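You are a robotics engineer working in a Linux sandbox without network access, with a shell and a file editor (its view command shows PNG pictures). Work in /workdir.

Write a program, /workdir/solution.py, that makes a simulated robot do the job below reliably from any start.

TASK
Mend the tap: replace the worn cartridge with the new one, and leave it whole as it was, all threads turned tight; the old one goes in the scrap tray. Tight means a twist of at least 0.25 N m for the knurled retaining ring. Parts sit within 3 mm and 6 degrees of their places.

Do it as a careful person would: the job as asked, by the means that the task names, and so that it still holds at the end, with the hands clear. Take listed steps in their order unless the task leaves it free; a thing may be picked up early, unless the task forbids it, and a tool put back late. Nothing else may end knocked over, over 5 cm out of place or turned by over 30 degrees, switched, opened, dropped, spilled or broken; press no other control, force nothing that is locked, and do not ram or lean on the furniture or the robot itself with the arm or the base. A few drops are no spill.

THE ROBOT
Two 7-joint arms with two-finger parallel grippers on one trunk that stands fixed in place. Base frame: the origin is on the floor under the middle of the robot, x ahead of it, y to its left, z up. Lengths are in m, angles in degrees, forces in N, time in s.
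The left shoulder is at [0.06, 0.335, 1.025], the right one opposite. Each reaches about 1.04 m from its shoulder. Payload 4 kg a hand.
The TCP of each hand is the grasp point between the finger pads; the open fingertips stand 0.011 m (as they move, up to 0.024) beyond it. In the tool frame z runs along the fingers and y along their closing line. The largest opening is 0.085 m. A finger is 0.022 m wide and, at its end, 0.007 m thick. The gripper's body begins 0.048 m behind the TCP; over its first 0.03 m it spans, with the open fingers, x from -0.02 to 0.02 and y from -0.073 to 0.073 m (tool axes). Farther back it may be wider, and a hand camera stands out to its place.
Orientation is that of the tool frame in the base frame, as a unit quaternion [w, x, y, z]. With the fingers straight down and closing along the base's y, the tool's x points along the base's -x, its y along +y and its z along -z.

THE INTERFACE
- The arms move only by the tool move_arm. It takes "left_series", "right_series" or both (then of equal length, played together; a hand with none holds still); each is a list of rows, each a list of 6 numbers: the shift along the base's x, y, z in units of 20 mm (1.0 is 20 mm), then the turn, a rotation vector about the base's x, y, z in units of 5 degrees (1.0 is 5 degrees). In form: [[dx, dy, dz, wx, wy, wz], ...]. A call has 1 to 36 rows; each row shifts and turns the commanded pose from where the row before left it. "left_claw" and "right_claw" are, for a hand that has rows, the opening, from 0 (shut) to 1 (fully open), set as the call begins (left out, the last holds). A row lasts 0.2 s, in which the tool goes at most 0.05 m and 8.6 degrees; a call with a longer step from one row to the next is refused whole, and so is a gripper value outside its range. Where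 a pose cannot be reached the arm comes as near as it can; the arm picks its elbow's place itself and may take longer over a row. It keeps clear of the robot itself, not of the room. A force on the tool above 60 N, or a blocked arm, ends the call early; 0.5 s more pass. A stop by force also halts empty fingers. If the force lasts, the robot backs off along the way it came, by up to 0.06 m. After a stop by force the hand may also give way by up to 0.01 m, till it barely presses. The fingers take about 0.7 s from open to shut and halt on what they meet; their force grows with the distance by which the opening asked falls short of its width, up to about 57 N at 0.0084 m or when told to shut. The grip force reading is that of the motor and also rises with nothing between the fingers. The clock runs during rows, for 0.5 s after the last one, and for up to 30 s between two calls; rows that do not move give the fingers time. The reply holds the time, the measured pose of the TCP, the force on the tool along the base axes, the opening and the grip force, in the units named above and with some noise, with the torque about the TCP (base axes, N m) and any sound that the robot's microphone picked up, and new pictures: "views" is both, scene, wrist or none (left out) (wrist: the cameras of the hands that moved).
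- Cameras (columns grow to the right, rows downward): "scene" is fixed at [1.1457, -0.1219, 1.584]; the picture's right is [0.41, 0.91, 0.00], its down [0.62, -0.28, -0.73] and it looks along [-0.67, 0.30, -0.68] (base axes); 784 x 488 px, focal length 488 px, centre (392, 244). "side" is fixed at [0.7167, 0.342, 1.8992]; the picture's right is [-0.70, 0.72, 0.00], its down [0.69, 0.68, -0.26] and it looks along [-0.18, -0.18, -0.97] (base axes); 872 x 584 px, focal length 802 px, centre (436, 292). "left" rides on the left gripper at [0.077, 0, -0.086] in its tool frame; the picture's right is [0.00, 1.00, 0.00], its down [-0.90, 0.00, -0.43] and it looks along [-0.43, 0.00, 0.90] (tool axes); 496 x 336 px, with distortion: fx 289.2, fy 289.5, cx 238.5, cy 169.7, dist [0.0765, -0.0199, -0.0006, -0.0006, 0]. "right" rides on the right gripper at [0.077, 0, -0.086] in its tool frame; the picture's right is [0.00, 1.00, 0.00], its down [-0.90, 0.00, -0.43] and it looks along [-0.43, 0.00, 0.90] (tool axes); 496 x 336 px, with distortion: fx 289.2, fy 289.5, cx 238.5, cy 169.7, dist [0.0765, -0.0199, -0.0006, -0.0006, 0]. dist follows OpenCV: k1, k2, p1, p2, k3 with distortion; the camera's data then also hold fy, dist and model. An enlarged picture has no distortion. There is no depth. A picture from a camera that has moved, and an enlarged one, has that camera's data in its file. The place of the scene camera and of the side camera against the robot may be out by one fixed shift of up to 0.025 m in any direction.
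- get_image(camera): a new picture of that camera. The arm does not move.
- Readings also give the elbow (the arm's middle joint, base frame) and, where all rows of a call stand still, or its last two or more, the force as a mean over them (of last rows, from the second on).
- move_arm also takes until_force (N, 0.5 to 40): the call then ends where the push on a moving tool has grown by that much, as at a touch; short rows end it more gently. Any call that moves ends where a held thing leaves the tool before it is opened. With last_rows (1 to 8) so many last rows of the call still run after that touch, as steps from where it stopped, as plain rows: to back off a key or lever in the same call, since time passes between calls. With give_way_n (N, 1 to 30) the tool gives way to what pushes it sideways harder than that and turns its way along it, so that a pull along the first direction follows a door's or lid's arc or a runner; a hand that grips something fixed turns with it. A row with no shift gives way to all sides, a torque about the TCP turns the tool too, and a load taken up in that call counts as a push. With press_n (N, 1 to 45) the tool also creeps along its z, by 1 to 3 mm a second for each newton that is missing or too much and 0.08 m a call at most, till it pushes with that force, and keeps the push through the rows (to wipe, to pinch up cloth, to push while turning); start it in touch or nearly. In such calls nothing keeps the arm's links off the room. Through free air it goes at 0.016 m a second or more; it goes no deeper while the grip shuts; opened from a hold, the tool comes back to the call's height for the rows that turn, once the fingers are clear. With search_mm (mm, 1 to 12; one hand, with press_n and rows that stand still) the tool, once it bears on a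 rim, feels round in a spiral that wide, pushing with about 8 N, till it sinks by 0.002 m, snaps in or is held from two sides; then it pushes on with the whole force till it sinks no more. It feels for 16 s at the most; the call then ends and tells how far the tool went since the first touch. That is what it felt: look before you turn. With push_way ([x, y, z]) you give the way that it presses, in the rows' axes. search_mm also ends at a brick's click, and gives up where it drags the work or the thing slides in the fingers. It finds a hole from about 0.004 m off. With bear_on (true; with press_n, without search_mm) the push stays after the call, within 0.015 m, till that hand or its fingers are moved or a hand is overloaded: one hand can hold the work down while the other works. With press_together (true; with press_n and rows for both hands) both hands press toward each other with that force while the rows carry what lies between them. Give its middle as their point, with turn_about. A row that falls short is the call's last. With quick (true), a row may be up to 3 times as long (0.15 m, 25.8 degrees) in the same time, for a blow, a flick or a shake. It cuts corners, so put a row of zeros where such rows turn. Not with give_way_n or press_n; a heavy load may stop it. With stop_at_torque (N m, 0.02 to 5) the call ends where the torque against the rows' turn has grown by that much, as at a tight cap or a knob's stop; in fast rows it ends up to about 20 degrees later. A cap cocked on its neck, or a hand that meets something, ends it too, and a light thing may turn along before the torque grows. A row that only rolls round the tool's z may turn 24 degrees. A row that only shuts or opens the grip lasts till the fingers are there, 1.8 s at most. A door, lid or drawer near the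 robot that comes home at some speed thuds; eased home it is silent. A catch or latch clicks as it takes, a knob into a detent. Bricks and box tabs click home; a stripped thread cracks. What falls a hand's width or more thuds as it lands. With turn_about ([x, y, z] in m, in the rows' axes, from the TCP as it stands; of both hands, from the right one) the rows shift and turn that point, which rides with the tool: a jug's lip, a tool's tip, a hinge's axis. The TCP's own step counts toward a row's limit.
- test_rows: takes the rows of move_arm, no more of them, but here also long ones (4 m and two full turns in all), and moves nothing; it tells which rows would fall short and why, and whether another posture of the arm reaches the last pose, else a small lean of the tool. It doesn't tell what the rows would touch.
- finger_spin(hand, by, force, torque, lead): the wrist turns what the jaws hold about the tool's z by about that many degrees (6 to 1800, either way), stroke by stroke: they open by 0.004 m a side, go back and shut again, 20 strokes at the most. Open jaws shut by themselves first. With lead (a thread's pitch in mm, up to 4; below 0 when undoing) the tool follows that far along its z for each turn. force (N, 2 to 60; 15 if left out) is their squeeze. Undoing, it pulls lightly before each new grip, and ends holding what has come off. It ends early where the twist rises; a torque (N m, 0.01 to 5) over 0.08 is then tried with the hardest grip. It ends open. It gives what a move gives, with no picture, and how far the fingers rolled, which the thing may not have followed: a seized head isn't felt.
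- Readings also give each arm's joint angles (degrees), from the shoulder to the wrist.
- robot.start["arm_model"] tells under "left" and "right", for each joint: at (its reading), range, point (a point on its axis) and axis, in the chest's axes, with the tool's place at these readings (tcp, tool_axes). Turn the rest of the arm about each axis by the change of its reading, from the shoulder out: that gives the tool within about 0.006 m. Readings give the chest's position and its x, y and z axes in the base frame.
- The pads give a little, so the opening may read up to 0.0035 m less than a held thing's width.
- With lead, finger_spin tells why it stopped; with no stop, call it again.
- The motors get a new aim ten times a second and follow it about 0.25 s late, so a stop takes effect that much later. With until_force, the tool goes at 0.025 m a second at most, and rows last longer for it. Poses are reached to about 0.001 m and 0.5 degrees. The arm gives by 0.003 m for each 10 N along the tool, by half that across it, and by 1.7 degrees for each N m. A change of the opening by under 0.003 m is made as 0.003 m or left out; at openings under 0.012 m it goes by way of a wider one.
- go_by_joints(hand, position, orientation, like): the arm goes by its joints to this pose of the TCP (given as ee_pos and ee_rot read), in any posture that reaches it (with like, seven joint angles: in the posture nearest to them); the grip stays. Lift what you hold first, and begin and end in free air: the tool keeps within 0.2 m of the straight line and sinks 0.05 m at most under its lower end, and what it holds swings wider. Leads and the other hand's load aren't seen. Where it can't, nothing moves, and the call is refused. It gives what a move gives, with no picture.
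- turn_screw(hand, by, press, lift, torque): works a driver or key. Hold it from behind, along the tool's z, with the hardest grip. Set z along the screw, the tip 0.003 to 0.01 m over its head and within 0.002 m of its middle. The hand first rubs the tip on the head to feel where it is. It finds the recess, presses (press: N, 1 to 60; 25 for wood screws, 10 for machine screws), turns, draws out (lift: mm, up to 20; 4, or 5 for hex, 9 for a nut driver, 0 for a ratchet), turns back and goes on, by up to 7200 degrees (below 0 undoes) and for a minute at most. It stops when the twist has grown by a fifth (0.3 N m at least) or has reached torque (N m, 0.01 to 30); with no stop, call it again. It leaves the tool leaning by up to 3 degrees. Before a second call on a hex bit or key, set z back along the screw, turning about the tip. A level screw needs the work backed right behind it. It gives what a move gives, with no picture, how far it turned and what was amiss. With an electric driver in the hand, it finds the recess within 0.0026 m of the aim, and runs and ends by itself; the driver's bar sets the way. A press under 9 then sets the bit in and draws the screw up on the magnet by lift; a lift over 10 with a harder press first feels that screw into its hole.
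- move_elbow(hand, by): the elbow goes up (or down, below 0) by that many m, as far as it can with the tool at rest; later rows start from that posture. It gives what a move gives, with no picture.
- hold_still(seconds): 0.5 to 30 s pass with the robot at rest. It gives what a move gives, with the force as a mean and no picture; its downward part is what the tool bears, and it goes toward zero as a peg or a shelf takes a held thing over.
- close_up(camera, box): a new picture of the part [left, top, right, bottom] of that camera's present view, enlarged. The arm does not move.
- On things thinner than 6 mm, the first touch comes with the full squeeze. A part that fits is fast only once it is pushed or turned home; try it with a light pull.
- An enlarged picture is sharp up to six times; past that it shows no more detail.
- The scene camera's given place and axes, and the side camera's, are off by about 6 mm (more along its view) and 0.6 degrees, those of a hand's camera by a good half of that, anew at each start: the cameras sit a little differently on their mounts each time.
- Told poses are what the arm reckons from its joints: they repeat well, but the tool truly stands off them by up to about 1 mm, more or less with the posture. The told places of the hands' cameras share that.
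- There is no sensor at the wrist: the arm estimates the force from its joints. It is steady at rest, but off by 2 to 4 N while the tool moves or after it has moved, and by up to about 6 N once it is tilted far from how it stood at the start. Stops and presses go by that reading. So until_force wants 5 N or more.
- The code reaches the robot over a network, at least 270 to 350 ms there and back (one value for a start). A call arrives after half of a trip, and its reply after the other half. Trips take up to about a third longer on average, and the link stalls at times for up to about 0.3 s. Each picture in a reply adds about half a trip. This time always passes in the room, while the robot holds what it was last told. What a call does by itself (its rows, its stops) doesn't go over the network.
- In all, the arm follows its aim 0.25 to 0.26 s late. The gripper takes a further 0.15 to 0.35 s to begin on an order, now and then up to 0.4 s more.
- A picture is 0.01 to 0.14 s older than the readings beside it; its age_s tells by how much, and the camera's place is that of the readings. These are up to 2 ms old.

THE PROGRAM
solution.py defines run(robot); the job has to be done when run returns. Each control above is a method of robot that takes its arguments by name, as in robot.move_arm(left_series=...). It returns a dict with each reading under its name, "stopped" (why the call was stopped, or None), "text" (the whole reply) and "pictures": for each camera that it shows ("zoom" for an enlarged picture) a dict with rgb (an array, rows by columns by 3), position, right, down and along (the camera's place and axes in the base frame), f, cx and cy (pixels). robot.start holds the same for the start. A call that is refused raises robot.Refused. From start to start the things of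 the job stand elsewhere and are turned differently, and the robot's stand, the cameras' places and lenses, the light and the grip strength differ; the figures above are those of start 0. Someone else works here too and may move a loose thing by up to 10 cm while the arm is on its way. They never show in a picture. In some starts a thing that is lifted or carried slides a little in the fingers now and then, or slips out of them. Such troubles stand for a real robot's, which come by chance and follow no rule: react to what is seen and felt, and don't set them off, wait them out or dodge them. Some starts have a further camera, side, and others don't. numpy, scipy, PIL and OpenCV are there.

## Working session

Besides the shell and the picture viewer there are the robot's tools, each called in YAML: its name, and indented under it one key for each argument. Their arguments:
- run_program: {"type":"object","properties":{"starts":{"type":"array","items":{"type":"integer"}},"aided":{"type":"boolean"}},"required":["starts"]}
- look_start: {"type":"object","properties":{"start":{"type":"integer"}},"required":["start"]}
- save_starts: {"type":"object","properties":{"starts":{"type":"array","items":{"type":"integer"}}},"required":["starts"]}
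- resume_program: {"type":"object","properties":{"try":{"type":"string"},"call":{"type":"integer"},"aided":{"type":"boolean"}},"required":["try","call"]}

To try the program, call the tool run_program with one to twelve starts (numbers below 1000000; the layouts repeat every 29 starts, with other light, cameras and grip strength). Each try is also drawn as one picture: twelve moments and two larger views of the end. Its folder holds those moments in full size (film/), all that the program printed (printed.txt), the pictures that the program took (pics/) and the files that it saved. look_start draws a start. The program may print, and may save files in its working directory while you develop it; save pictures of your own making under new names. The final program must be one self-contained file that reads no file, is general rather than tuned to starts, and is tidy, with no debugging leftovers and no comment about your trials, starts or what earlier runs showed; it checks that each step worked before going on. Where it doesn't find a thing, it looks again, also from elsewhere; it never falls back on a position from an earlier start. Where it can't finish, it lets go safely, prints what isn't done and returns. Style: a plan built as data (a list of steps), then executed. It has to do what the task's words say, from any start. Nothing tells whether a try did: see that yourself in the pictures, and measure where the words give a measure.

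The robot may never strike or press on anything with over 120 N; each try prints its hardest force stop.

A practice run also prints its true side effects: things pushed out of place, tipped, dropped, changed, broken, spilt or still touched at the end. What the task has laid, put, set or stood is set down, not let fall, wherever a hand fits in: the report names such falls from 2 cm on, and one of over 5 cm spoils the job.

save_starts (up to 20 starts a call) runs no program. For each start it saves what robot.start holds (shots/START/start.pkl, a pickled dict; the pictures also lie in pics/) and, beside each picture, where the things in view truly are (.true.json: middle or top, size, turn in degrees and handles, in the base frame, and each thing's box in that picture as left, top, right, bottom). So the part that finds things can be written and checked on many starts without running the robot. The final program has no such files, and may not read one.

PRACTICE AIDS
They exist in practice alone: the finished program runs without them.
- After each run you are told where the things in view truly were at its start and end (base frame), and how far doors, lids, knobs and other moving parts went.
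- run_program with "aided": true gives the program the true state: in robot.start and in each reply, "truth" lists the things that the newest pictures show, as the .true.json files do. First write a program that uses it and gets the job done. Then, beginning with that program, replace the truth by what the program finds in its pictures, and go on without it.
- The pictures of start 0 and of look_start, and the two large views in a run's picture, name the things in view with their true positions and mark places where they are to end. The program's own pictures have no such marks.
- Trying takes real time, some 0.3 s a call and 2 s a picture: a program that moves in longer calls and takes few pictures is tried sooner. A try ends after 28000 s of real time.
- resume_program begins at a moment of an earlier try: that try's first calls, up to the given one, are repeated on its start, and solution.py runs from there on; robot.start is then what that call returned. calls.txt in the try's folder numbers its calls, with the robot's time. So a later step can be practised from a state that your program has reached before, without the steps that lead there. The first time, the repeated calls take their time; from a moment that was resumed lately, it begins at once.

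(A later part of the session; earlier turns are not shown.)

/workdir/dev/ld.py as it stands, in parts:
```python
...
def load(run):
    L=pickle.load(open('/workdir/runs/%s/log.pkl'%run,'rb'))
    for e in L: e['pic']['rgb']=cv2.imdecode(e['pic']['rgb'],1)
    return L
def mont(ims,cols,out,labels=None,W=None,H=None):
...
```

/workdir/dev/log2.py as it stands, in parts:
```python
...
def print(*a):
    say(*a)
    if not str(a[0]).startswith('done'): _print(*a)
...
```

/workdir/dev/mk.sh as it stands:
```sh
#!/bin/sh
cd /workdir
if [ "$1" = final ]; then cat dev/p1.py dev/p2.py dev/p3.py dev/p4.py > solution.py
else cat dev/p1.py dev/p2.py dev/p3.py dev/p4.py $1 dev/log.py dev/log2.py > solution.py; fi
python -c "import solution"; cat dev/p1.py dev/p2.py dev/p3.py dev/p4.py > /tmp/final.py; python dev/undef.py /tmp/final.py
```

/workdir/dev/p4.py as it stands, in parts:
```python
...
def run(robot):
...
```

run_program:
  starts: [1000,1001,1002,1003,1004,1005,1006,1007,1008,1009,1010,1011]

```text
start 1000: the program ran to its end; ended at 635 s after 286 calls; force stops 0; side effects: none; picture: runs/049_start1000/film.png
truly, at the start (base frame, m): new cartridge middle [0.351, -0.044, 0.885], turned -66.0 degrees; knurled retaining ring middle [0.541, -0.018, 0.962], turned -135.0 degrees; mixer handle middle [0.556, -0.003, 0.991], turned -135.0 degrees; mixer tap scrap top [0.385, -0.187, 0.854], turned 27.0 degrees; scrap tray middle [0.385, -0.187, 0.864], turned 27.0 degrees; mixer tap middle [0.567, 0.029, 0.912], turned -135.0 degrees; vice jaw middle [0.459, -0.418, 0.931], slid to 0.03 (shut 0.0, open 0.06); vice handle middle [0.4, -0.476, 0.925], turned to 1800.0 degrees (shut 0.0, open 3600.0); flat pencil middle [0.603, -0.148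, 0.853], turned -127.0 degrees
truly, at the end (base frame, m): new cartridge middle [0.541, -0.017, 0.963], turned -39.0 degrees; knurled retaining ring middle [0.541, -0.017, 0.962], turned -131.0 degrees; mixer handle middle [0.556, -0.002, 0.991], turned -134.0 degrees; worn cartridge middle [0.386, -0.187, 0.89], turned -145.0 degrees; mixer tap scrap top [0.385, -0.187, 0.854], turned 27.0 degrees; vice handle middle [0.4, -0.476, 0.925], turned to 1800.0 degrees (shut 0.0, open 3600.0); vice jaw middle [0.459, -0.418, 0.931], slid to 0.03 (shut 0.0, open 0.06)
truly, parts that move: vice jaw slides from 0 (shut) to 60 (open) mm: 30 at the start, 30 to 30 on the way, 30 at the end; vice handle turns from 0 (shut) to 3600 (open) degrees: 1800 at the start, 1800 to 1800 on the way, 1800 at the end; handles drawer slides from 0 (shut) to 359 (open) mm: 0 at the start, 0 to 0 on the way, 0 at the end; appliance test button slides from 0 (shut) to 4 (open) mm: -0 at the start, -0 to -0 on the way, -0 at the end; appliance tester switch turns from 0 (shut) to 24 (open) degrees: -0 at the start, -0 to -0 on the way, -0 at the end; heat gun switch turns from 0 (shut) to 24 (open) degrees: -0 at the start, -0 to -0 on the way, -0 at the end; abrasives drawer slides from 0 (shut) to 359 (open) mm: 0 at the start, 0 to 0 on the way, 0 at the end
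done: find the tap
done: measure the tap
done: find the new cartridge and the scrap tray
done: pull the handle off
done: unscrew the ring
done: put the worn cartridge in the scrap tray
done: put the new cartridge in
done: set the ring on
done: screw the ring down
the ring holds a twist of 0.50 N m
done: tighten the ring
done: set the handle on
done: press the handle home
done: take the hands clear

start 1001: the program ran to its end; ended at 735 s after 325 calls; force stops 0; side effects: none; picture: runs/049_start1001/film.png
truly, at the start (base frame, m): new cartridge middle [0.562, 0.124, 0.885], turned 123.0 degrees; knurled retaining ring middle [0.645, 0.32, 0.962], turned -90.0 degrees; mixer handle middle [0.645, 0.341, 0.991], turned -90.0 degrees; mixer tap scrap top [0.682, 0.079, 0.854], turned -69.0 degrees; scrap tray middle [0.682, 0.079, 0.864], turned -69.0 degrees; mixer tap middle [0.63, 0.371, 0.912], turned -90.0 degrees
truly, at the end (base frame, m): new cartridge middle [0.645, 0.32, 0.963], turned 145.0 degrees; knurled retaining ring middle [0.645, 0.32, 0.962], turned -90.0 degrees; mixer handle middle [0.645, 0.341, 0.991], turned -89.0 degrees; worn cartridge middle [0.683, 0.081, 0.89], turned -110.0 degrees; mixer tap scrap top [0.682, 0.079, 0.854], turned -69.0 degrees
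truly, parts that move: handles drawer slides from 0 (shut) to 359 (open) mm: 0 at the start, 0 to 0 on the way, 0 at the end; vice jaw slides from 0 (shut) to 60 (open) mm: 30 at the start, 30 to 30 on the way, 30 at the end; appliance tester switch turns from 0 (shut) to 24 (open) degrees: -0 at the start, -0 to -0 on the way, -0 at the end; appliance test button slides from 0 (shut) to 4 (open) mm: -0 at the start, -0 to -0 on the way, -0 at the end; vice handle turns from 0 (shut) to 3600 (open) degrees: 1800 at the start, 1800 to 1800 on the way, 1800 at the end; heat gun switch turns from 0 (shut) to 24 (open) degrees: -0 at the start, -0 to -0 on the way, -0 at the end; abrasives drawer slides from 0 (shut) to 359 (open) mm: 0 at the start, 0 to 0 on the way, 0 at the end
done: find the tap
done: measure the tap
done: find the new cartridge and the scrap tray
done: pull the handle off
done: unscrew the ring
done: put the worn cartridge in the scrap tray
put the new cartridge in: it slipped out of the fingers
done: put the new cartridge in
done: set the ring on
done: screw the ring down
the ring holds a twist of 0.63 N m
done: tighten the ring
done: set the handle on
done: press the handle home
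done: take the hands clear

start 1002: the program ran to its end; ended at 670 s after 291 calls; force stops 0; side effects: none; picture: runs/049_start1002/film.png
truly, at the start (base frame, m): new cartridge middle [0.56, -0.002, 0.885], turned 27.0 degrees; knurled retaining ring middle [0.612, 0.124, 0.962], turned -135.0 degrees; mixer handle middle [0.626, 0.139, 0.991], turned -135.0 degrees; mixer tap scrap top [0.417, -0.065, 0.854], turned -170.0 degrees; scrap tray middle [0.417, -0.065, 0.864], turned -170.0 degrees; vice jaw middle [0.529, -0.277, 0.931], slid to 0.03 (shut 0.0, open 0.06); vice handle middle [0.471, -0.335, 0.925], turned to 1800.0 degrees (shut 0.0, open 3600.0); mixer tap middle [0.637, 0.171, 0.912], turned -135.0 degrees; flat pencil middle [0.673, -0.007, 0.853], turned -127.0 degrees
truly, at the end (base frame, m): new cartridge middle [0.611, 0.123, 0.963], turned 58.0 degrees; knurled retaining ring middle [0.612, 0.124, 0.962], turned -69.0 degrees; mixer handle middle [0.626, 0.139, 0.991], turned -134.0 degrees; worn cartridge middle [0.42, -0.062, 0.89], turned -162.0 degrees; mixer tap scrap top [0.417, -0.065, 0.854], turned -170.0 degrees; vice handle middle [0.471, -0.335, 0.925], turned to 1800.0 degrees (shut 0.0, open 3600.0); vice jaw middle [0.529, -0.277, 0.931], slid to 0.03 (shut 0.0, open 0.06)
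truly, parts that move: vice jaw slides from 0 (shut) to 60 (open) mm: 30 at the start, 30 to 30 on the way, 30 at the end; vice handle turns from 0 (shut) to 3600 (open) degrees: 1800 at the start, 1800 to 1800 on the way, 1800 at the end; handles drawer slides from 0 (shut) to 359 (open) mm: 0 at the start, 0 to 0 on the way, 0 at the end; appliance tester switch turns from 0 (shut) to 24 (open) degrees: -0 at the start, -0 to -0 on the way, -0 at the end; appliance test button slides from 0 (shut) to 4 (open) mm: -0 at the start, -0 to -0 on the way, -0 at the end; spares drawer slides from 0 (shut) to 133 (open) mm: 0 at the start, 0 to 0 on the way, 0 at the end; wedges drawer slides from 0 (shut) to 133 (open) mm: 0 at the start, 0 to 0 on the way, 0 at the end; heat gun switch turns from 0 (shut) to 24 (open) degrees: -0 at the start, -0 to -0 on the way, -0 at the end
done: find the tap
done: measure the tap
done: find the new cartridge and the scrap tray
done: pull the handle off
done: unscrew the ring
done: put the worn cartridge in the scrap tray
done: put the new cartridge in
done: set the ring on
done: screw the ring down
the ring holds a twist of 0.52 N m
done: tighten the ring
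done: set the handle on
done: press the handle home
done: take the hands clear

start 1003: the program ran to its end; ended at 674 s after 303 calls; force stops 0; side effects: none; picture: runs/049_start1003/film.png
truly, at the start (base frame, m): new cartridge middle [0.505, -0.211, 0.885], turned -147.0 degrees; knurled retaining ring middle [0.595, 0.07, 0.962], turned -90.0 degrees; mixer handle middle [0.595, 0.091, 0.991], turned -90.0 degrees; mixer tap scrap top [0.623, -0.152, 0.854], turned 97.0 degrees; mixer tap middle [0.58, 0.121, 0.912], turned -90.0 degrees; scrap tray middle [0.623, -0.152, 0.864], turned 97.0 degrees
truly, at the end (base frame, m): new cartridge middle [0.595, 0.07, 0.963], turned -123.0 degrees; knurled retaining ring middle [0.595, 0.07, 0.962], turned -83.0 degrees; mixer handle middle [0.595, 0.091, 0.991], turned -89.0 degrees; worn cartridge middle [0.625, -0.149, 0.89], turned -104.0 degrees; mixer tap scrap top [0.623, -0.152, 0.854], turned 97.0 degrees; water hammer damper middle [0.54, 0.505, 0.896], turned -90.0 degrees; green handwheel middle [0.535, 0.578, 0.861], turned -90.0 degrees
truly, parts that move: handles drawer slides from 0 (shut) to 359 (open) mm: 0 at the start, 0 to 0 on the way, 0 at the end; vice jaw slides from 0 (shut) to 60 (open) mm: 30 at the start, 30 to 30 on the way, 30 at the end; appliance tester switch turns from 0 (shut) to 24 (open) degrees: -0 at the start, -0 to -0 on the way, -0 at the end; vice handle turns from 0 (shut) to 3600 (open) degrees: 1800 at the start, 1800 to 1800 on the way, 1800 at the end; appliance test button slides from 0 (shut) to 4 (open) mm: -0 at the start, -0 to -0 on the way, -0 at the end; heat gun switch turns from 0 (shut) to 24 (open) degrees: -0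 at the start, -0 to -0 on the way, -0 at the end; abrasives drawer slides from 0 (shut) to 359 (open) mm: 0 at the start, 0 to 0 on the way, 0 at the end
done: find the tap
done: measure the tap
done: find the new cartridge and the scrap tray
done: pull the handle off
done: unscrew the ring
done: put the worn cartridge in the scrap tray
done: put the new cartridge in
done: set the ring on
done: screw the ring down
the ring holds a twist of 0.49 N m
done: tighten the ring
done: set the handle on
done: press the handle home
done: take the hands clear

start 1004: the program ran to its end; ended at 641 s after 280 calls; force stops 0; side effects: none; picture: runs/049_start1004/film.png
truly, at the start (base frame, m): new cartridge middle [0.471, -0.06, 0.885], turned -63.0 degrees; knurled retaining ring middle [0.545, 0.22, 0.962], turned -90.0 degrees; mixer handle middle [0.545, 0.241, 0.991], turned -90.0 degrees; mixer tap scrap top [0.54, 0.049, 0.854], turned 1.0 degrees; scrap tray middle [0.54, 0.049, 0.864], turned 1.0 degrees; mixer tap middle [0.53, 0.271, 0.912], turned -90.0 degrees
truly, at the end (base frame, m): new cartridge middle [0.545, 0.22, 0.963], turned 46.0 degrees; knurled retaining ring middle [0.545, 0.22, 0.962], turned -86.0 degrees; mixer handle middle [0.545, 0.241, 0.991], turned -90.0 degrees; worn cartridge middle [0.542, 0.052, 0.89], turned -107.0 degrees; mixer tap scrap top [0.54, 0.049, 0.854], turned 1.0 degrees
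truly, parts that move: handles drawer slides from 0 (shut) to 359 (open) mm: 0 at the start, 0 to 0 on the way, 0 at the end; vice jaw slides from 0 (shut) to 60 (open) mm: 30 at the start, 30 to 30 on the way, 30 at the end; appliance test button slides from 0 (shut) to 4 (open) mm: -0 at the start, -0 to -0 on the way, -0 at the end; vice handle turns from 0 (shut) to 3600 (open) degrees: 1800 at the start, 1800 to 1800 on the way, 1800 at the end; wedges drawer slides from 0 (shut) to 133 (open) mm: 0 at the start, 0 to 0 on the way, 0 at the end; spares drawer slides from 0 (shut) to 133 (open) mm: 0 at the start, 0 to 0 on the way, 0 at the end; fuses drawer slides from 0 (shut) to 133 (open) mm: 0 at the start, 0 to 0 on the way, 0 at the end; terminals drawer slides from 0 (shut) to 133 (open) mm: 0 at the start, 0 to 0 on the way, 0 at the end
done: find the tap
done: measure the tap
done: find the new cartridge and the scrap tray
done: pull the handle off
done: unscrew the ring
done: put the worn cartridge in the scrap tray
done: put the new cartridge in
done: set the ring on
done: screw the ring down
the ring holds a twist of 0.51 N m
done: tighten the ring
done: set the handle on
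done: press the handle home
done: take the hands clear

start 1005: the program ran to its end; ended at 754 s after 348 calls; force stops 0; side effects: none; picture: runs/049_start1005/film.png
truly, at the start (base frame, m): new cartridge middle [0.522, -0.254, 0.885], turned 88.0 degrees; knurled retaining ring middle [0.595, -0.13, 0.962], turned -90.0 degrees; mixer handle middle [0.595, -0.109, 0.991], turned -90.0 degrees; mixer tap scrap top [0.621, -0.41, 0.854], turned -104.0 degrees; mixer tap middle [0.58, -0.079, 0.912], turned -90.0 degrees; scrap tray middle [0.621, -0.41, 0.864], turned -104.0 degrees; water hammer damper middle [0.54, 0.305, 0.896], turned -90.0 degrees; spotlight with spliced lead middle [0.751, 0.019, 0.88], turned -86.0 degrees; damper holder middle [0.54, 0.305, 0.858], turned -90.0 degrees
truly, at the end (base frame, m): new cartridge middle [0.595, -0.131, 0.963], turned 121.0 degrees; knurled retaining ring middle [0.595, -0.13, 0.962], turned -123.0 degrees; mixer handle middle [0.596, -0.109, 0.991], turned -91.0 degrees; worn cartridge middle [0.623, -0.406, 0.89], turned -118.0 degrees; mixer tap scrap top [0.621, -0.41, 0.854], turned -104.0 degrees; yellow handwheel middle [0.535, 0.51, 0.861], turned -90.0 degrees
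truly, parts that move: handles drawer slides from 0 (shut) to 359 (open) mm: 0 at the start, 0 to 0 on the way, 0 at the end; vice jaw slides from 0 (shut) to 60 (open) mm: 30 at the start, 30 to 30 on the way, 30 at the end; appliance tester switch turns from 0 (shut) to 24 (open) degrees: -0 at the start, -0 to -0 on the way, -0 at the end; appliance test button slides from 0 (shut) to 4 (open) mm: -0 at the start, -0 to -0 on the way, -0 at the end; vice handle turns from 0 (shut) to 3600 (open) degrees: 1800 at the start, 1800 to 1800 on the way, 1800 at the end; heat gun switch turns from 0 (shut) to 24 (open) degrees: -0 at the start, -0 to -0 on the way, -0 at the end; abrasives drawer slides from 0 (shut) to 359 (open) mm: 0 at the start, 0 to 0 on the way, 0 at the end
done: find the tap
done: measure the tap
done: find the new cartridge and the scrap tray
done: pull the handle off
done: unscrew the ring
done: put the worn cartridge in the scrap tray
done: put the new cartridge in
set the ring on: the fingers have missed the ring
done: set the ring on
done: screw the ring down
the ring holds a twist of 0.47 N m
done: tighten the ring
done: set the handle on
done: press the handle home
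done: take the hands clear

start 1006: the program ran to its end; ended at 646 s after 290 calls; force stops 0; side effects: none; picture: runs/049_start1006/film.png
truly, at the start (base frame, m): new cartridge middle [0.512, -0.435, 0.885], turned 2.0 degrees; knurled retaining ring middle [0.595, -0.18, 0.962], turned -90.0 degrees; mixer handle middle [0.595, -0.159, 0.991], turned -90.0 degrees; mixer tap scrap top [0.626, -0.44, 0.854], turned -74.0 degrees; mixer tap middle [0.58, -0.129, 0.912], turned -90.0 degrees; water hammer damper middle [0.54, 0.255, 0.896], turned -90.0 degrees; damper holder middle [0.54, 0.255, 0.858], turned -90.0 degrees; spotlight with spliced lead middle [0.751, -0.03, 0.88], turned -86.0 degrees; stop end middle [0.635, 0.28, 0.866], turned -90.0 degrees; scrap tray middle [0.626, -0.44, 0.864], turned -74.0 degrees; green handwheel middle [0.535, 0.328, 0.861], turned -90.0 degrees
truly, at the end (base frame, m): new cartridge middle [0.595, -0.181, 0.963], turned 9.0 degrees; knurled retaining ring middle [0.595, -0.181, 0.962], turned -87.0 degrees; mixer handle middle [0.594, -0.16, 0.991], turned -90.0 degrees; worn cartridge middle [0.627, -0.44, 0.89], turned -115.0 degrees; mixer tap scrap top [0.626, -0.44, 0.854], turned -74.0 degrees; yellow handwheel middle [0.535, 0.46, 0.861], turned -90.0 degrees
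truly, parts that move: handles drawer slides from 0 (shut) to 359 (open) mm: 0 at the start, 0 to 0 on the way, 0 at the end; vice jaw slides from 0 (shut) to 60 (open) mm: 30 at the start, 30 to 30 on the way, 30 at the end; appliance tester switch turns from 0 (shut) to 24 (open) degrees: -0 at the start, -0 to -0 on the way, -0 at the end; appliance test button slides from 0 (shut) to 4 (open) mm: -0 at the start, -0 to -0 on the way, -0 at the end; vice handle turns from 0 (shut) to 3600 (open) degrees: 1800 at the start, 1800 to 1800 on the way, 1800 at the end; heat gun switch turns from 0 (shut) to 24 (open) degrees: -0 at the start, -0 to -0 on the way, -0 at the end; abrasives drawer slides from 0 (shut) to 359 (open) mm: 0 at the start, 0 to 0 on the way, 0 at the end
done: find the tap
done: measure the tap
done: find the new cartridge and the scrap tray
done: pull the handle off
done: unscrew the ring
done: put the worn cartridge in the scrap tray
done: put the new cartridge in
done: set the ring on
done: screw the ring down
the ring holds a twist of 0.51 N m
done: tighten the ring
done: set the handle on
done: press the handle home
done: take the hands clear

start 1007: the program ran to its end; ended at 633 s after 281 calls; force stops 0; side effects: none; picture: runs/049_start1007/film.png
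truly, at the start (base frame, m): new cartridge middle [0.435, -0.004, 0.885], turned -68.0 degrees; knurled retaining ring middle [0.545, 0.12, 0.962], turned -90.0 degrees; mixer handle middle [0.545, 0.141, 0.991], turned -90.0 degrees; mixer tap scrap top [0.542, -0.069, 0.854], turned -101.0 degrees; mixer tap middle [0.53, 0.171, 0.912], turned -90.0 degrees; scrap tray middle [0.542, -0.069, 0.864], turned -101.0 degrees; spotlight with spliced lead middle [0.701, 0.269, 0.88], turned -86.0 degrees; water hammer damper middle [0.49, 0.555, 0.896], turned -90.0 degrees; flat pencil middle [0.681, 0.071, 0.853], turned -82.0 degrees
truly, at the end (base frame, m): new cartridge middle [0.545, 0.12, 0.963], turned -29.0 degrees; knurled retaining ring middle [0.545, 0.12, 0.962], turned -92.0 degrees; mixer handle middle [0.545, 0.141, 0.991], turned -89.0 degrees; worn cartridge middle [0.545, -0.065, 0.89], turned -106.0 degrees; mixer tap scrap top [0.542, -0.069, 0.854], turned -101.0 degrees; water hammer damper middle [0.49, 0.555, 0.896], turned -90.0 degrees; damper holder middle [0.49, 0.555, 0.858], turned -90.0 degrees; green handwheel middle [0.485, 0.628, 0.861], turned -90.0 degrees
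truly, parts that move: handles drawer slides from 0 (shut) to 359 (open) mm: 0 at the start, 0 to 0 on the way, 0 at the end; appliance tester switch turns from 0 (shut) to 24 (open) degrees: -0 at the start, -0 to -0 on the way, -0 at the end; vice jaw slides from 0 (shut) to 60 (open) mm: 30 at the start, 30 to 30 on the way, 30 at the end; appliance test button slides from 0 (shut) to 4 (open) mm: -0 at the start, -0 to -0 on the way, -0 at the end; vice handle turns from 0 (shut) to 3600 (open) degrees: 1800 at the start, 1800 to 1800 on the way, 1800 at the end; wedges drawer slides from 0 (shut) to 133 (open) mm: 0 at the start, 0 to 0 on the way, 0 at the end; spares drawer slides from 0 (shut) to 133 (open) mm: 0 at the start, 0 to 0 on the way, 0 at the end; heat gun switch turns from 0 (shut) to 24 (open) degrees: -0 at the start, -0 to -0 on the way, -0 at the end
done: find the tap
done: measure the tap
done: find the new cartridge and the scrap tray
done: pull the handle off
done: unscrew the ring
done: put the worn cartridge in the scrap tray
done: put the new cartridge in
done: set the ring on
done: screw the ring down
the ring holds a twist of 0.66 N m
done: tighten the ring
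done: set the handle on
done: press the handle home
done: take the hands clear

start 1008: the program ran to its end; ended at 664 s after 297 calls; force stops 0; side effects: none; picture: runs/049_start1008/film.png
truly, at the start (base frame, m): new cartridge middle [0.548, -0.077, 0.885], turned 30.0 degrees; knurled retaining ring middle [0.612, 0.053, 0.962], turned -135.0 degrees; mixer handle middle [0.626, 0.068, 0.991], turned -135.0 degrees; mixer tap scrap top [0.416, -0.14, 0.854], turned -144.0 degrees; scrap tray middle [0.416, -0.14, 0.864], turned -144.0 degrees; vice jaw middle [0.529, -0.347, 0.931], slid to 0.03 (shut 0.0, open 0.06); vice handle middle [0.471, -0.406, 0.925], turned to 1800.0 degrees (shut 0.0, open 3600.0); mixer tap middle [0.637, 0.1, 0.912], turned -135.0 degrees; flat pencil middle [0.673, -0.078, 0.853], turned -127.0 degrees
truly, at the end (base frame, m): new cartridge middle [0.612, 0.053, 0.963], turned 82.0 degrees; knurled retaining ring middle [0.612, 0.053, 0.962], turned -141.0 degrees; mixer handle middle [0.627, 0.068, 0.991], turned -135.0 degrees; worn cartridge middle [0.418, -0.139, 0.89], turned -160.0 degrees; mixer tap scrap top [0.416, -0.14, 0.854], turned -144.0 degrees; vice handle middle [0.471, -0.406, 0.925], turned to 1800.0 degrees (shut 0.0, open 3600.0); vice jaw middle [0.529, -0.347, 0.931], slid to 0.03 (shut 0.0, open 0.06)
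truly, parts that move: vice jaw slides from 0 (shut) to 60 (open) mm: 30 at the start, 30 to 30 on the way, 30 at the end; vice handle turns from 0 (shut) to 3600 (open) degrees: 1800 at the start, 1800 to 1800 on the way, 1800 at the end; appliance tester switch turns from 0 (shut) to 24 (open) degrees: -0 at the start, -0 to -0 on the way, -0 at the end; appliance test button slides from 0 (shut) to 4 (open) mm: -0 at the start, -0 to -0 on the way, -0 at the end; heat gun switch turns from 0 (shut) to 24 (open) degrees: -0 at the start, -0 to -0 on the way, -0 at the end
done: find the tap
done: measure the tap
done: find the new cartridge and the scrap tray
done: pull the handle off
done: unscrew the ring
done: put the worn cartridge in the scrap tray
done: put the new cartridge in
done: set the ring on
done: screw the ring down
the ring holds a twist of 0.47 N m
done: tighten the ring
done: set the handle on
done: press the handle home
done: take the hands clear

start 1009: the program ran to its end; ended at 1405 s after 566 calls; force stops 0; side effects: none; picture: runs/049_start1009/film.png
truly, at the start (base frame, m): new cartridge middle [0.427, 0.075, 0.885], turned 92.0 degrees; knurled retaining ring middle [0.545, 0.22, 0.962], turned -90.0 degrees; mixer handle middle [0.545, 0.241, 0.991], turned -90.0 degrees; mixer tap scrap top [0.581, -0.017, 0.854], turned -121.0 degrees; mixer tap middle [0.53, 0.271, 0.912], turned -90.0 degrees; scrap tray middle [0.581, -0.017, 0.864], turned -121.0 degrees; water hammer damper middle [0.49, 0.655, 0.896], turned -90.0 degrees; spotlight with spliced lead middle [0.701, 0.369, 0.88], turned -86.0 degrees; damper holder middle [0.49, 0.655, 0.858], turned -90.0 degrees; flat pencil middle [0.681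, 0.171, 0.853], turned -82.0 degrees
truly, at the end (base frame, m): new cartridge middle [0.546, 0.22, 0.963], turned 69.0 degrees; knurled retaining ring middle [0.545, 0.22, 0.962], turned -88.0 degrees; mixer handle middle [0.546, 0.241, 0.991], turned -90.0 degrees; worn cartridge middle [0.584, -0.014, 0.89], turned -110.0 degrees; mixer tap scrap top [0.581, -0.017, 0.854], turned -121.0 degrees; water hammer damper middle [0.49, 0.655, 0.896], turned -90.0 degrees
truly, parts that move: handles drawer slides from 0 (shut) to 359 (open) mm: 0 at the start, 0 to 0 on the way, 0 at the end; vice jaw slides from 0 (shut) to 60 (open) mm: 30 at the start, 30 to 30 on the way, 30 at the end; appliance tester switch turns from 0 (shut) to 24 (open) degrees: -0 at the start, -0 to -0 on the way, -0 at the end; appliance test button slides from 0 (shut) to 4 (open) mm: -0 at the start, -0 to -0 on the way, -0 at the end; vice handle turns from 0 (shut) to 3600 (open) degrees: 1800 at the start, 1800 to 1800 on the way, 1800 at the end; heat gun switch turns from 0 (shut) to 24 (open) degrees: -0 at the start, -0 to -0 on the way, -0 at the end; abrasives drawer slides from 0 (shut) to 359 (open) mm: 0 at the start, 0 to 0 on the way, 0 at the end; palm sander switch turns from 0 (shut) to 24 (open) degrees: 0 at the start, 0 to 0 on the way, 0 at the end
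done: find the tap
done: measure the tap
done: find the new cartridge and the scrap tray
pull the handle off: it slipped out of the fingers
pull the handle off: it slipped out of the fingers
done: pull the handle off
done: unscrew the ring
done: put the worn cartridge in the scrap tray
done: put the new cartridge in
set the ring on: the fingers have missed the ring
done: set the ring on
done: screw the ring down
the ring holds a twist of 0.51 N m
done: tighten the ring
done: set the handle on
done: press the handle home
done: take the hands clear

start 1010: the program ran to its end; ended at 661 s after 299 calls; force stops 0; side effects: none; picture: runs/049_start1010/film.png
truly, at the start (base frame, m): new cartridge middle [0.414, 0.189, 0.885], turned 9.0 degrees; knurled retaining ring middle [0.445, 0.32, 0.962], turned -90.0 degrees; mixer handle middle [0.445, 0.341, 0.991], turned -90.0 degrees; mixer tap scrap top [0.472, 0.066, 0.854], turned -76.0 degrees; scrap tray middle [0.472, 0.066, 0.864], turned -76.0 degrees; mixer tap middle [0.43, 0.371, 0.912], turned -90.0 degrees; spotlight with spliced lead middle [0.601, 0.469, 0.88], turned -86.0 degrees; water hammer damper middle [0.39, 0.755, 0.896], turned -90.0 degrees; vice jaw middle [0.67, -0.021, 0.931], slid to 0.03 (shut 0.0, open 0.06); damper holder middle [0.39, 0.755, 0.858], turned -90.0 degrees; vice handle middle [0.67, -0.104, 0.925], turned to 1800.0 degrees (shut 0.0, open 3600.0); stop end middle [0.485, 0.78, 0.866], turned -90.0 degrees; flat pencil middle [0.581, 0.271, 0.853], turned -82.0 degrees; green handwheel middle [0.385, 0.828, 0.861], turned -90.0 degrees
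truly, at the end (base frame, m): new cartridge middle [0.445, 0.32, 0.963], turned 32.0 degrees; knurled retaining ring middle [0.445, 0.32, 0.962], turned -90.0 degrees; mixer handle middle [0.445, 0.341, 0.991], turned -89.0 degrees; worn cartridge middle [0.475, 0.068, 0.89], turned -120.0 degrees; mixer tap scrap top [0.472, 0.066, 0.854], turned -76.0 degrees; mixer tap middle [0.43, 0.371, 0.912], turned -90.0 degrees; water hammer damper middle [0.39, 0.755, 0.896], turned -90.0 degrees
truly, parts that move: vice jaw slides from 0 (shut) to 60 (open) mm: 30 at the start, 30 to 30 on the way, 30 at the end; vice handle turns from 0 (shut) to 3600 (open) degrees: 1800 at the start, 1800 to 1800 on the way, 1800 at the end; handles drawer slides from 0 (shut) to 359 (open) mm: 0 at the start, 0 to 0 on the way, 0 at the end; appliance tester switch turns from 0 (shut) to 24 (open) degrees: -0 at the start, -0 to -0 on the way, -0 at the end; appliance test button slides from 0 (shut) to 4 (open) mm: -0 at the start, -0 to -0 on the way, -0 at the end; heat gun switch turns from 0 (shut) to 24 (open) degrees: -0 at the start, -0 to -0 on the way, -0 at the end; abrasives drawer slides from 0 (shut) to 359 (open) mm: 0 at the start, 0 to 0 on the way, 0 at the end
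done: find the tap
done: measure the tap
done: find the new cartridge and the scrap tray
done: pull the handle off
done: unscrew the ring
done: put the worn cartridge in the scrap tray
done: put the new cartridge in
done: set the ring on
done: screw the ring down
the ring holds a twist of 0.48 N m
done: tighten the ring
done: set the handle on
done: press the handle home
done: take the hands clear

start 1011: the program ran to its end; ended at 779 s after 338 calls; force stops 0; side effects: none; picture: runs/049_start1011/film.png
truly, at the start (base frame, m): new cartridge middle [0.481, -0.116, 0.885], turned 98.0 degrees; knurled retaining ring middle [0.545, 0.02, 0.962], turned -90.0 degrees; mixer handle middle [0.545, 0.041, 0.991], turned -90.0 degrees; mixer tap scrap top [0.592, -0.149, 0.854], turned 90.0 degrees; mixer tap middle [0.53, 0.071, 0.912], turned -90.0 degrees; scrap tray middle [0.592, -0.149, 0.864], turned 90.0 degrees; water hammer damper middle [0.49, 0.455, 0.896], turned -90.0 degrees
truly, at the end (base frame, m): new cartridge middle [0.545, 0.02, 0.963], turned 133.0 degrees; knurled retaining ring middle [0.545, 0.02, 0.962], turned -87.0 degrees; mixer handle middle [0.545, 0.041, 0.991], turned -90.0 degrees; worn cartridge middle [0.594, -0.145, 0.89], turned -99.0 degrees; mixer tap scrap top [0.592, -0.149, 0.854], turned 90.0 degrees; water hammer damper middle [0.49, 0.455, 0.896], turned -90.0 degrees; green handwheel middle [0.485, 0.528, 0.861], turned -90.0 degrees; damper holder middle [0.49, 0.455, 0.858], turned -90.0 degrees; yellow handwheel middle [0.485, 0.66, 0.861], turned -90.0 degrees
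truly, parts that move: handles drawer slides from 0 (shut) to 359 (open) mm: 0 at the start, 0 to 0 on the way, 0 at the end; vice jaw slides from 0 (shut) to 60 (open) mm: 30 at the start, 30 to 30 on the way, 30 at the end; appliance tester switch turns from 0 (shut) to 24 (open) degrees: -0 at the start, -0 to -0 on the way, -0 at the end; vice handle turns from 0 (shut) to 3600 (open) degrees: 1800 at the start, 1800 to 1800 on the way, 1800 at the end; appliance test button slides from 0 (shut) to 4 (open) mm: -0 at the start, -0 to -0 on the way, -0 at the end; heat gun switch turns from 0 (shut) to 24 (open) degrees: -0 at the start, -0 to -0 on the way, -0 at the end; abrasives drawer slides from 0 (shut) to 359 (open) mm: 0 at the start, 0 to 0 on the way, 0 at the end
done: find the tap
done: measure the tap
done: find the new cartridge and the scrap tray
done: pull the handle off
done: unscrew the ring
done: put the worn cartridge in the scrap tray
done: put the new cartridge in
done: set the ring on
done: screw the ring down
the ring holds a twist of 0.54 N m
done: tighten the ring
set the handle on: the handle is no longer where it was seen
done: set the handle on
done: press the handle home
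done: take the hands clear
```

```bash
cd /workdir; for s in 1005 1009; do echo; echo == $s; ls runs/049_start$s/pics | grep png | tr '\n' ' '; done; cat dev/ld.py | head -40
```

```text
== 1005
000_left.png 000_right.png 000_scene.png 000_side.png 005_scene.png 006_left.png 007_right.png 010_right.png 013_right.png 015_right.png 018_right.png 020_right.png 023_right.png 027_right.png 028_zoom.png 031_right.png 033_right.png 036_right.png 038_right.png 041_right.png 043_right.png 046_right.png 047_zoom.png 050_right.png 051_zoom.png 062_right.png 072_right.png 073_zoom.png 076_right.png 077_zoom.png 080_right.png 082_zoom.png 136_right.png 148_right.png 149_zoom.png 151_right.png 153_right.png 154_zoom.png 158_right.png 159_zoom.png 168_right.png 178_right.png 180_right.png 181_zoom.png 184_right.png 185_zoom.png 195_right.png 196_zoom.png 204_right.png 205_zoom.png 207_right.png 208_zoom.png 211_right.png 212_zoom.png 223_right.png 224_zoom.png 226_right.png 229_right.png 231_right.png 233_right.png 235_right.png 238_right.png 240_right.png 243_right.png 245_right.png 247_right.png 249_right.png 251_right.png 254_right.png 255_zoom.png 257_right.png 258_zoom.png 260_right.png 261_zoom.png 265_right.png 266_zoom.png 276_right.png 277_zoom.png 285_right.png 286_zoom.png 288_right.png 289_zoom.png 304_right.png 305_zoom.png 336_right.png 337_zoom.png 339_right.png 340_zoom.png 343_right.png 344_zoom.png 354_right.png 355_zoom.png 362_right.png 363_zoom.png 365_right.png 366_zoom.png 391_right.png 392_zoom.png 
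== 1009
000_left.png 000_right.png 000_scene.png 000_side.png 005_scene.png 006_left.png 007_right.png 010_left.png 013_left.png 015_left.png 018_left.png 020_left.png 023_left.png 027_left.png 028_zoom.png 031_left.png 033_left.png 036_left.png 038_left.png 041_left.png 044_left.png 045_zoom.png 048_left.png 049_zoom.png 064_left.png 066_left.png 069_left.png 071_left.png 073_left.png 077_left.png 080_left.png 083_left.png 085_left.png 087_left.png 090_left.png 093_left.png 094_zoom.png 096_left.png 097_zoom.png 100_left.png 101_zoom.png 105_left.png 106_zoom.png 115_left.png 126_left.png 127_zoom.png 129_left.png 130_zoom.png 133_left.png 134_zoom.png 145_left.png 155_left.png 156_zoom.png 158_left.png 159_zoom.png 162_left.png 164_left.png 166_left.png 168_left.png 170_left.png 174_left.png 176_left.png 178_left.png 180_left.png 182_left.png 185_left.png 187_left.png 188_zoom.png 191_left.png 192_zoom.png 194_left.png 195_zoom.png 198_left.png 199_zoom.png 201_left.png 202_zoom.png 204_left.png 205_zoom.png 208_left.png 209_zoom.png 212_left.png 213_zoom.png 215_left.png 216_zoom.png 219_left.png 220_zoom.png 222_left.png 223_zoom.png 225_left.png 226_zoom.png 229_left.png 230_zoom.png 232_left.png 233_zoom.png 235_left.png 236_zoom.png 240_left.png 241_zoom.png 250_left.png 253_left.png 256_left.png 258_left.png 260_left.png 262_left.png 264_left.png 266_left.png 268_left.png 270_left.png 272_left.png 275_left.png 276_zoom.png 278_left.png 279_zoom.png 281_left.png 282_zoom.png 285_left.png 286_zoom.png 288_left.png 289_zoom.png 292_left.png 293_zoom.png 296_left.png 297_zoom.png 299_left.png 300_zoom.png 302_left.png 303_zoom.png 306_left.png 307_zoom.png 309_left.png 310_zoom.png 312_left.png 313_zoom.png 318_left.png 319_zoom.png 327_left.png 336_left.png 337_zoom.png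 339_left.png 340_zoom.png 343_left.png 344_zoom.png 392_left.png 402_left.png 403_zoom.png 405_left.png 408_left.png 409_zoom.png 412_left.png 413_zoom.png 421_left.png 430_left.png 432_left.png 434_left.png 435_zoom.png 438_left.png 439_zoom.png 449_left.png 450_zoom.png 457_left.png 458_zoom.png 460_left.png 461_zoom.png 464_left.png 465_zoom.png 476_left.png 477_zoom.png 479_left.png 481_left.png 483_left.png 485_left.png 488_left.png 490_left.png 492_left.png 494_left.png 496_left.png 498_left.png 500_left.png 503_left.png 504_zoom.png 506_left.png 507_zoom.png 509_left.png 510_zoom.png 513_left.png 514_zoom.png 523_left.png 524_zoom.png 532_left.png 533_zoom.png 535_left.png 536_zoom.png 550_left.png 551_zoom.png 571_left.png 572_zoom.png 574_left.png 575_zoom.png 578_left.png 579_zoom.png 588_left.png 589_zoom.png 597_left.png 598_zoom.png 600_left.png 601_zoom.png 618_left.png 619_zoom.png import pickle,cv2,numpy as np
def load(run):
    L=pickle.load(open('/workdir/runs/%s/log.pkl'%run,'rb'))
    for e in L: e['pic']['rgb']=cv2.imdecode(e['pic']['rgb'],1)
    return L
def mont(ims,cols,out,labels=None,W=None,H=None):
    H=H or max(i.shape[0] for i in ims); W=W or max(i.shape[1] for i in ims)
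    o=np.zeros((H*((len(ims)+cols-1)//cols),W*cols,3),np.uint8)
    for k,im in enumerate(ims):
        if im.ndim==2: im=np.dstack([im]*3)
        im=np.clip(im,0,255).astype(np.uint8)
        s=min(W/im.shape[1],H/im.shape[0])
        if s!=1: im=cv2.resize(im,None,fx=s,fy=s,interpolation=cv2.INTER_AREA if s<1 else cv2.INTER_CUBIC)[:H,:W]
        im=im.copy()
        if labels: cv2.putText(im,str(labels[k]),(4,14),0,0.45,(0,0,0),3);cv2.putText(im,str(labels[k]),(4,14),0,0.45,(255,255,0),1)
        o[k//cols*H:k//cols*H+im.shape[0],k%cols*W:k%cols*W+im.shape[1]]=im
    cv2.imwrite(out,o[:,:,::-1])
```

```bash
cd /workdir; cat > dev/mp.py <<'E'
"""montage of a run's pictures: mp.py RUN n n n ..."""
import sys,glob; sys.path[:0]=['/workdir/dev']
from ld import *
ims=[];lab=[]
for a in sys.argv[1:]:
    if 'start' in a: run=a; continue
    f=glob.glob(f'/workdir/runs/{run}/pics/{int(a):03d}_*.png')[0]; ims.append(cv2.imread(f)[...,::-1]); lab.append(run[4:]+' '+a)
mont(ims,3 if len(ims)<10 else 4,'/tmp/v/m.png',lab,W=496 if len(ims)<10 else 372,H=336 if len(ims)<10 else 252)
E
python3 dev/mp.py 049_start1005 149 207 208 211 212 223 049_start1009 403 460 461 464 465 476
```

```text
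(no output)
```

View /tmp/v/m.png

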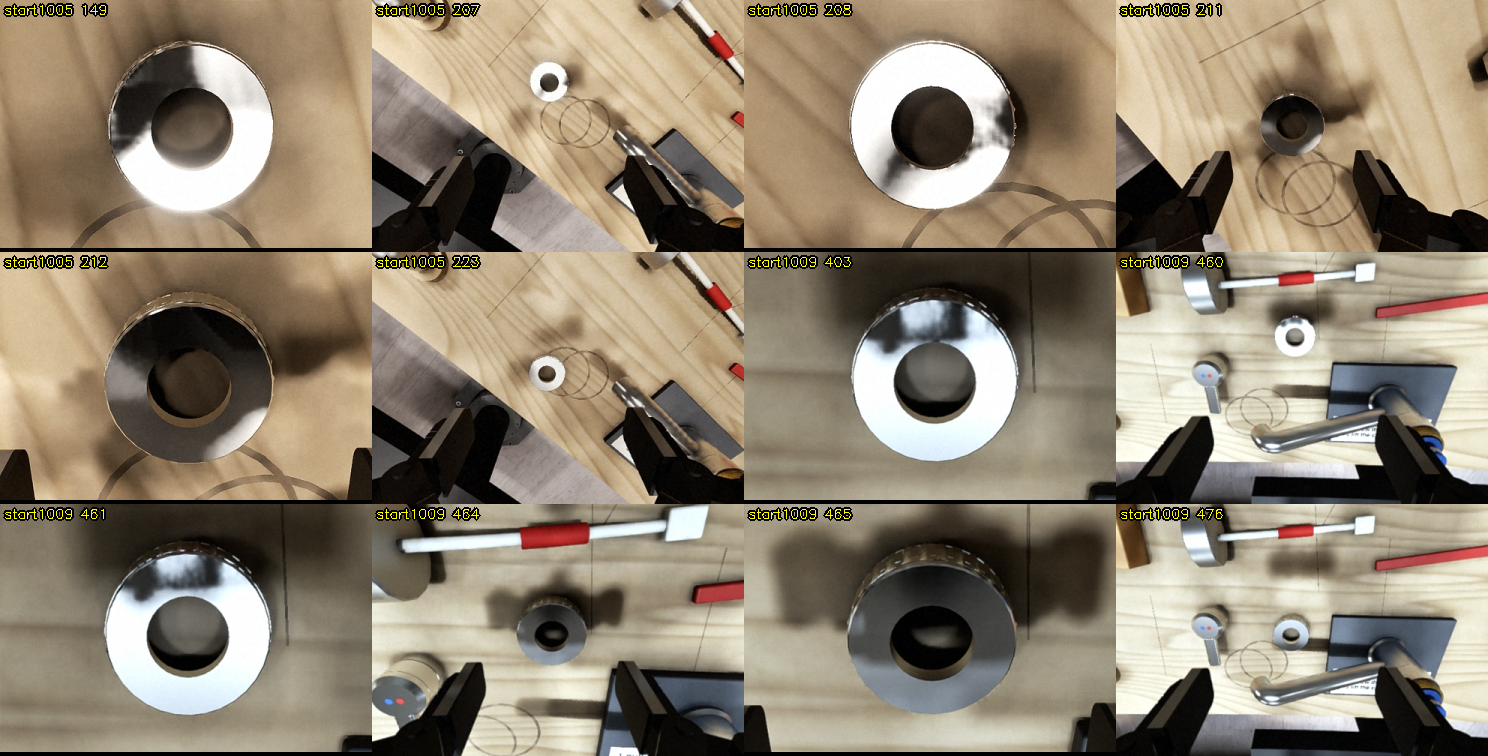

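```bash
cd /workdir; grep -n "get_image\|close_up" runs/049_start1005/calls.txt | awk -F: '{print $2}' | sed -n 48,66p; echo; sed -n 172,196p runs/049_start1005/calls.txt; python3 -c "
import json
for n in ('207_right','211_right','223_right'):
    p=json.load(open('/workdir/runs/049_start1005/pics/%s.json'%n)); print(n,{k:p[k] for k in p if k not in('dist',)})
"
```

```text
173 361.1 s close_up
176 365.4 s get_image
177 365.9 s close_up
187 384.1 s get_image
188 384.6 s close_up
190 389.9 s get_image
192 392.6 s get_image
194 396.3 s get_image
196 400.0 s get_image
198 402.7 s get_image
201 409.5 s get_image
203 412.6 s get_image
205 415.3 s get_image
207 419.6 s get_image
209 422.6 s get_image
211 425.5 s get_image
213 428.6 s get_image
215 443.5 s get_image
216 443.9 s close_up

172 360.4 s get_image
173 361.1 s close_up
174 363.1 s move_arm
175 365.1 s move_arm
176 365.4 s get_image
177 365.9 s close_up
178 367.4 s move_arm
179 370.5 s move_arm
180 372.5 s move_arm
181 375.1 s move_arm
182 377.3 s move_arm
183 378.5 s move_arm
184 380.6 s move_arm
185 382.2 s move_arm
186 383.8 s move_arm
187 384.1 s get_image
188 384.6 s close_up
189 389.6 s move_arm
190 389.9 s get_image
191 392.3 s move_arm
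192 392.6 s get_image
193 396.0 s move_arm
194 396.3 s get_image
195 399.7 s move_arm
196 400.0 s get_image
207_right {'position': [0.6042, 0.1603, 1.1627], 'right': [0.676, -0.7369, -0.0047], 'down': [-0.7022, -0.646, 0.2994], 'along': [-0.2236, -0.1991, -0.9541], 'f': 289.2, 'cx': 238.5, 'cy': 169.7, 'fy': 289.5, 'model': 'radial', 'age_s': 0.031}
211_right {'position': [0.6068, 0.1903, 1.028], 'right': [0.8867, -0.4623, -0.0035], 'down': [-0.4351, -0.837, 0.3318], 'along': [-0.1563, -0.2927, -0.9433], 'f': 289.2, 'cx': 238.5, 'cy': 169.7, 'fy': 289.5, 'model': 'radial', 'age_s': 0.036}
223_right {'position': [0.6033, 0.1605, 1.162], 'right': [0.6773, -0.7357, 0.0027], 'down': [-0.7023, -0.6454, 0.3005], 'along': [-0.2194, -0.2055, -0.9538], 'f': 289.2, 'cx': 238.5, 'cy': 169.7, 'fy': 289.5, 'model': 'radial', 'age_s': 0.036}
```

```bash
cd /workdir; cat > solution.py <<'E'
def run(robot):
    print(robot.start["text"][:900])
    robot.get_image(camera="right")
    r = robot.move_arm(right_series=[[0]*6], right_claw=0, views="wrist")
    print(r["text"][:900])
E
```

```text
(no output)
```

resume_program:
  try: "049_start1005"
  call: 179

```text
start 1005: the program ran to its end; ended at 373 s after 2 calls; force stops 0; side effects: none; picture: runs/050_start1005/film.png
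truly, at the start (base frame, m): new cartridge middle [0.522, -0.254, 0.885], turned 88.0 degrees; knurled retaining ring middle [0.595, -0.13, 0.962], turned -90.0 degrees; mixer handle middle [0.595, -0.109, 0.991], turned -90.0 degrees; mixer tap scrap top [0.621, -0.41, 0.854], turned -104.0 degrees; mixer tap middle [0.58, -0.079, 0.912], turned -90.0 degrees; scrap tray middle [0.621, -0.41, 0.864], turned -104.0 degrees; water hammer damper middle [0.54, 0.305, 0.896], turned -90.0 degrees; spotlight with spliced lead middle [0.751, 0.019, 0.88], turned -86.0 degrees; damper holder middle [0.54, 0.305, 0.858], turned -90.0 degrees
truly, at the end (base frame, m): new cartridge middle [0.595, -0.131, 0.963], turned 121.0 degrees; knurled retaining ring middle [0.535, 0.101, 0.86], turned -24.0 degrees; mixer handle middle [0.662, -0.278, 0.867], turned -164.0 degrees; worn cartridge middle [0.623, -0.406, 0.89], turned -118.0 degrees; mixer tap scrap top [0.621, -0.41, 0.854], turned -104.0 degrees; damper holder middle [0.54, 0.305, 0.858], turned -90.0 degrees; water hammer damper middle [0.54, 0.305, 0.896], turned -90.0 degrees; spotlight with spliced lead middle [0.751, 0.019, 0.88], turned -86.0 degrees; stop end middle [0.635, 0.33, 0.866], turned -90.0 degrees; green handwheel middle [0.535, 0.378, 0.861], turned -90.0 degrees; mixer tap middle [0.58, -0.079, 0.912], turned -90.0 degrees; appliance valve middle [0.628, 0.391, 0.881], turned -65.0 degrees; handles drawer middle [0.7, -0.087, 0.723], slid to 0.0 (shut 0.0, open 0.359); oak worktop piece middle [0.78, 0.36, 0.87], turned -92.0 degrees; flat pencil middle [0.731, -0.179, 0.853], turned -82.0 degrees; abrasives drawer middle [0.7, -0.087, 0.61], slid to 0.0 (shut 0.0, open 0.359)
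truly, parts that move: handles drawer slides from 0 (shut) to 359 (open) mm: 0 at the start, 0 to 0 on the way, 0 at the end; vice jaw slides from 0 (shut) to 60 (open) mm: 30 at the start, 30 to 30 on the way, 30 at the end; appliance tester switch turns from 0 (shut) to 24 (open) degrees: -0 at the start, -0 to -0 on the way, -0 at the end; appliance test button slides from 0 (shut) to 4 (open) mm: -0 at the start, -0 to -0 on the way, -0 at the end; vice handle turns from 0 (shut) to 3600 (open) degrees: 1800 at the start, 1800 to 1800 on the way, 1800 at the end; heat gun switch turns from 0 (shut) to 24 (open) degrees: -0 at the start, -0 to -0 on the way, -0 at the end; abrasives drawer slides from 0 (shut) to 359 (open) mm: 0 at the start, 0 to 0 on the way, 0 at the end
clock: 370.5
left_ee_pos: [0.2999, 0.5002, 1.2402]
left_ee_rot: [0.153, 0.455, 0.873, -0.082]
left_ft_force: [0.7, 1.5, 0.7]
left_wrist_torque: [-0.1, -0.05, -0.14]
left_width: 0.0853
left_grip_force: 0.1
left_joint angles: [-47.8, 1.4, 7.8, 72.9, -20.3, 111.9, -76.0]
left_elbow: [0.0631, 0.3421, 1.445]
right_ee_pos: [0.578, 0.1368, 0.8732]
right_ee_rot: [-0.029, 0.854, 0.517, 0.045]
right_ft_force: [2.1, -0.6, -1.8]
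right_wrist_torque: [0.27, 0.37, 0.05]
right_width: 0.0713
right_grip_force: 0.0
right_joint angles: [38.3, 59.0, -8.0, 42.8, 4.8, 72.8, 19.1]
right_elbow: [0.3457, -0.1111, 1.242]
right joints allow a turn about the tool's z of: [210.0, -170.0]
chest position: [-0.0001, 0.0001, 1.0247]
chest axes: [[1.0, 0.0, 0.0], [0.0, 1.0, 0.0], [0.0, 0.0, 1.0]]
clock: 372.9
left_ee_pos: [0.2998, 0.5002, 1.2402]
left_ee_rot: [0.153, 0.455, 0.873, -0.082]
left_ft_force: [0.7, 1.6, 0.8]
left_mean force: [0.76, 1.7, 0.69]
left_wrist_torque: [-0.1, -0.06, -0.16]
left_width: 0.0853
left_grip_force: 0.1
left_joint angles: [-47.8, 1.4, 7.8, 72.9, -20.3, 111.9, -76.0]
left_elbow: [0.0631, 0.3421, 1.445]
right_ee_pos: [0.577, 0.1379, 0.8749]
right_ee_rot: [-0.029, 0.854, 0.517, 0.047]
right_ft_force: [1.1, -1.1, 1.0]
right_mean force: [1.81, -1.08, -0.23]
right_wrist_torque: [0.36, 0.21, 0.04]
right_width: 0.0
right_grip_force: 33.3
right_joint angles: [38.4, 58.7, -8.1, 43.1, 4.8, 72.7, 19.0]
right_elbow: [0.3449, -0.1111, 1.2439]
right joints allow a turn about the tool's z of: [210.0, -170.0]
chest position: [-0.0002, 0.0001, 1.0247]
chest axes: [[1.0, 0.0, 0.0001], [0.0, 1.0, 0.0], [-0.0001, 0.0, 1.0]]
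```

```bash
cd /workdir; sh dev/mk.sh final >/dev/null; cmp solution.py dev/old/final_048.py; ls -t runs | head -2; ls runs/$(ls -t runs | head -1)/pics
```

```text
050_start1005
049_start1009
217_right.json
217_right.png
218_right.json
218_right.png
```

```bash
cd /workdir; python3 dev/mp.py 049_start1005 211 050_start1005 217 218
```

```text
(no output)
```

View /tmp/v/m.png

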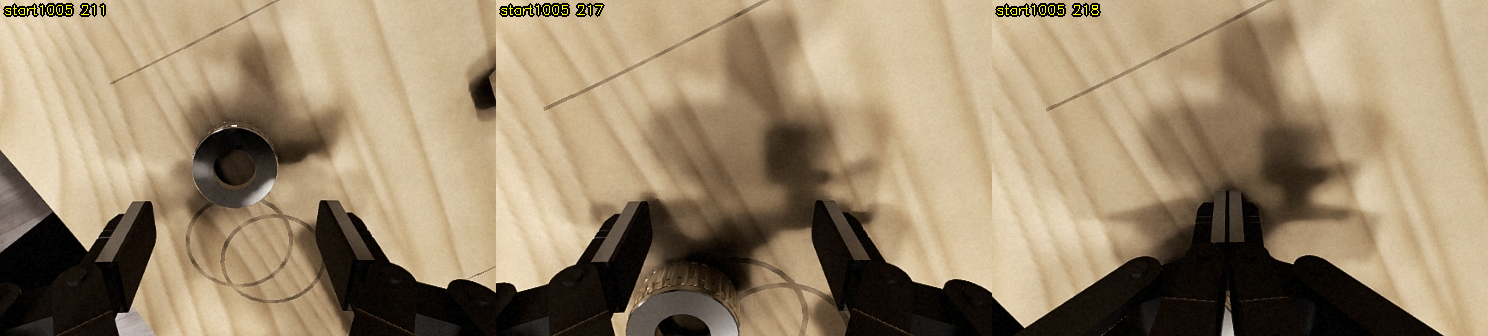

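```bash
cd /workdir; cmp solution.py dev/old/final_048.py && echo final
```

```text
final
```

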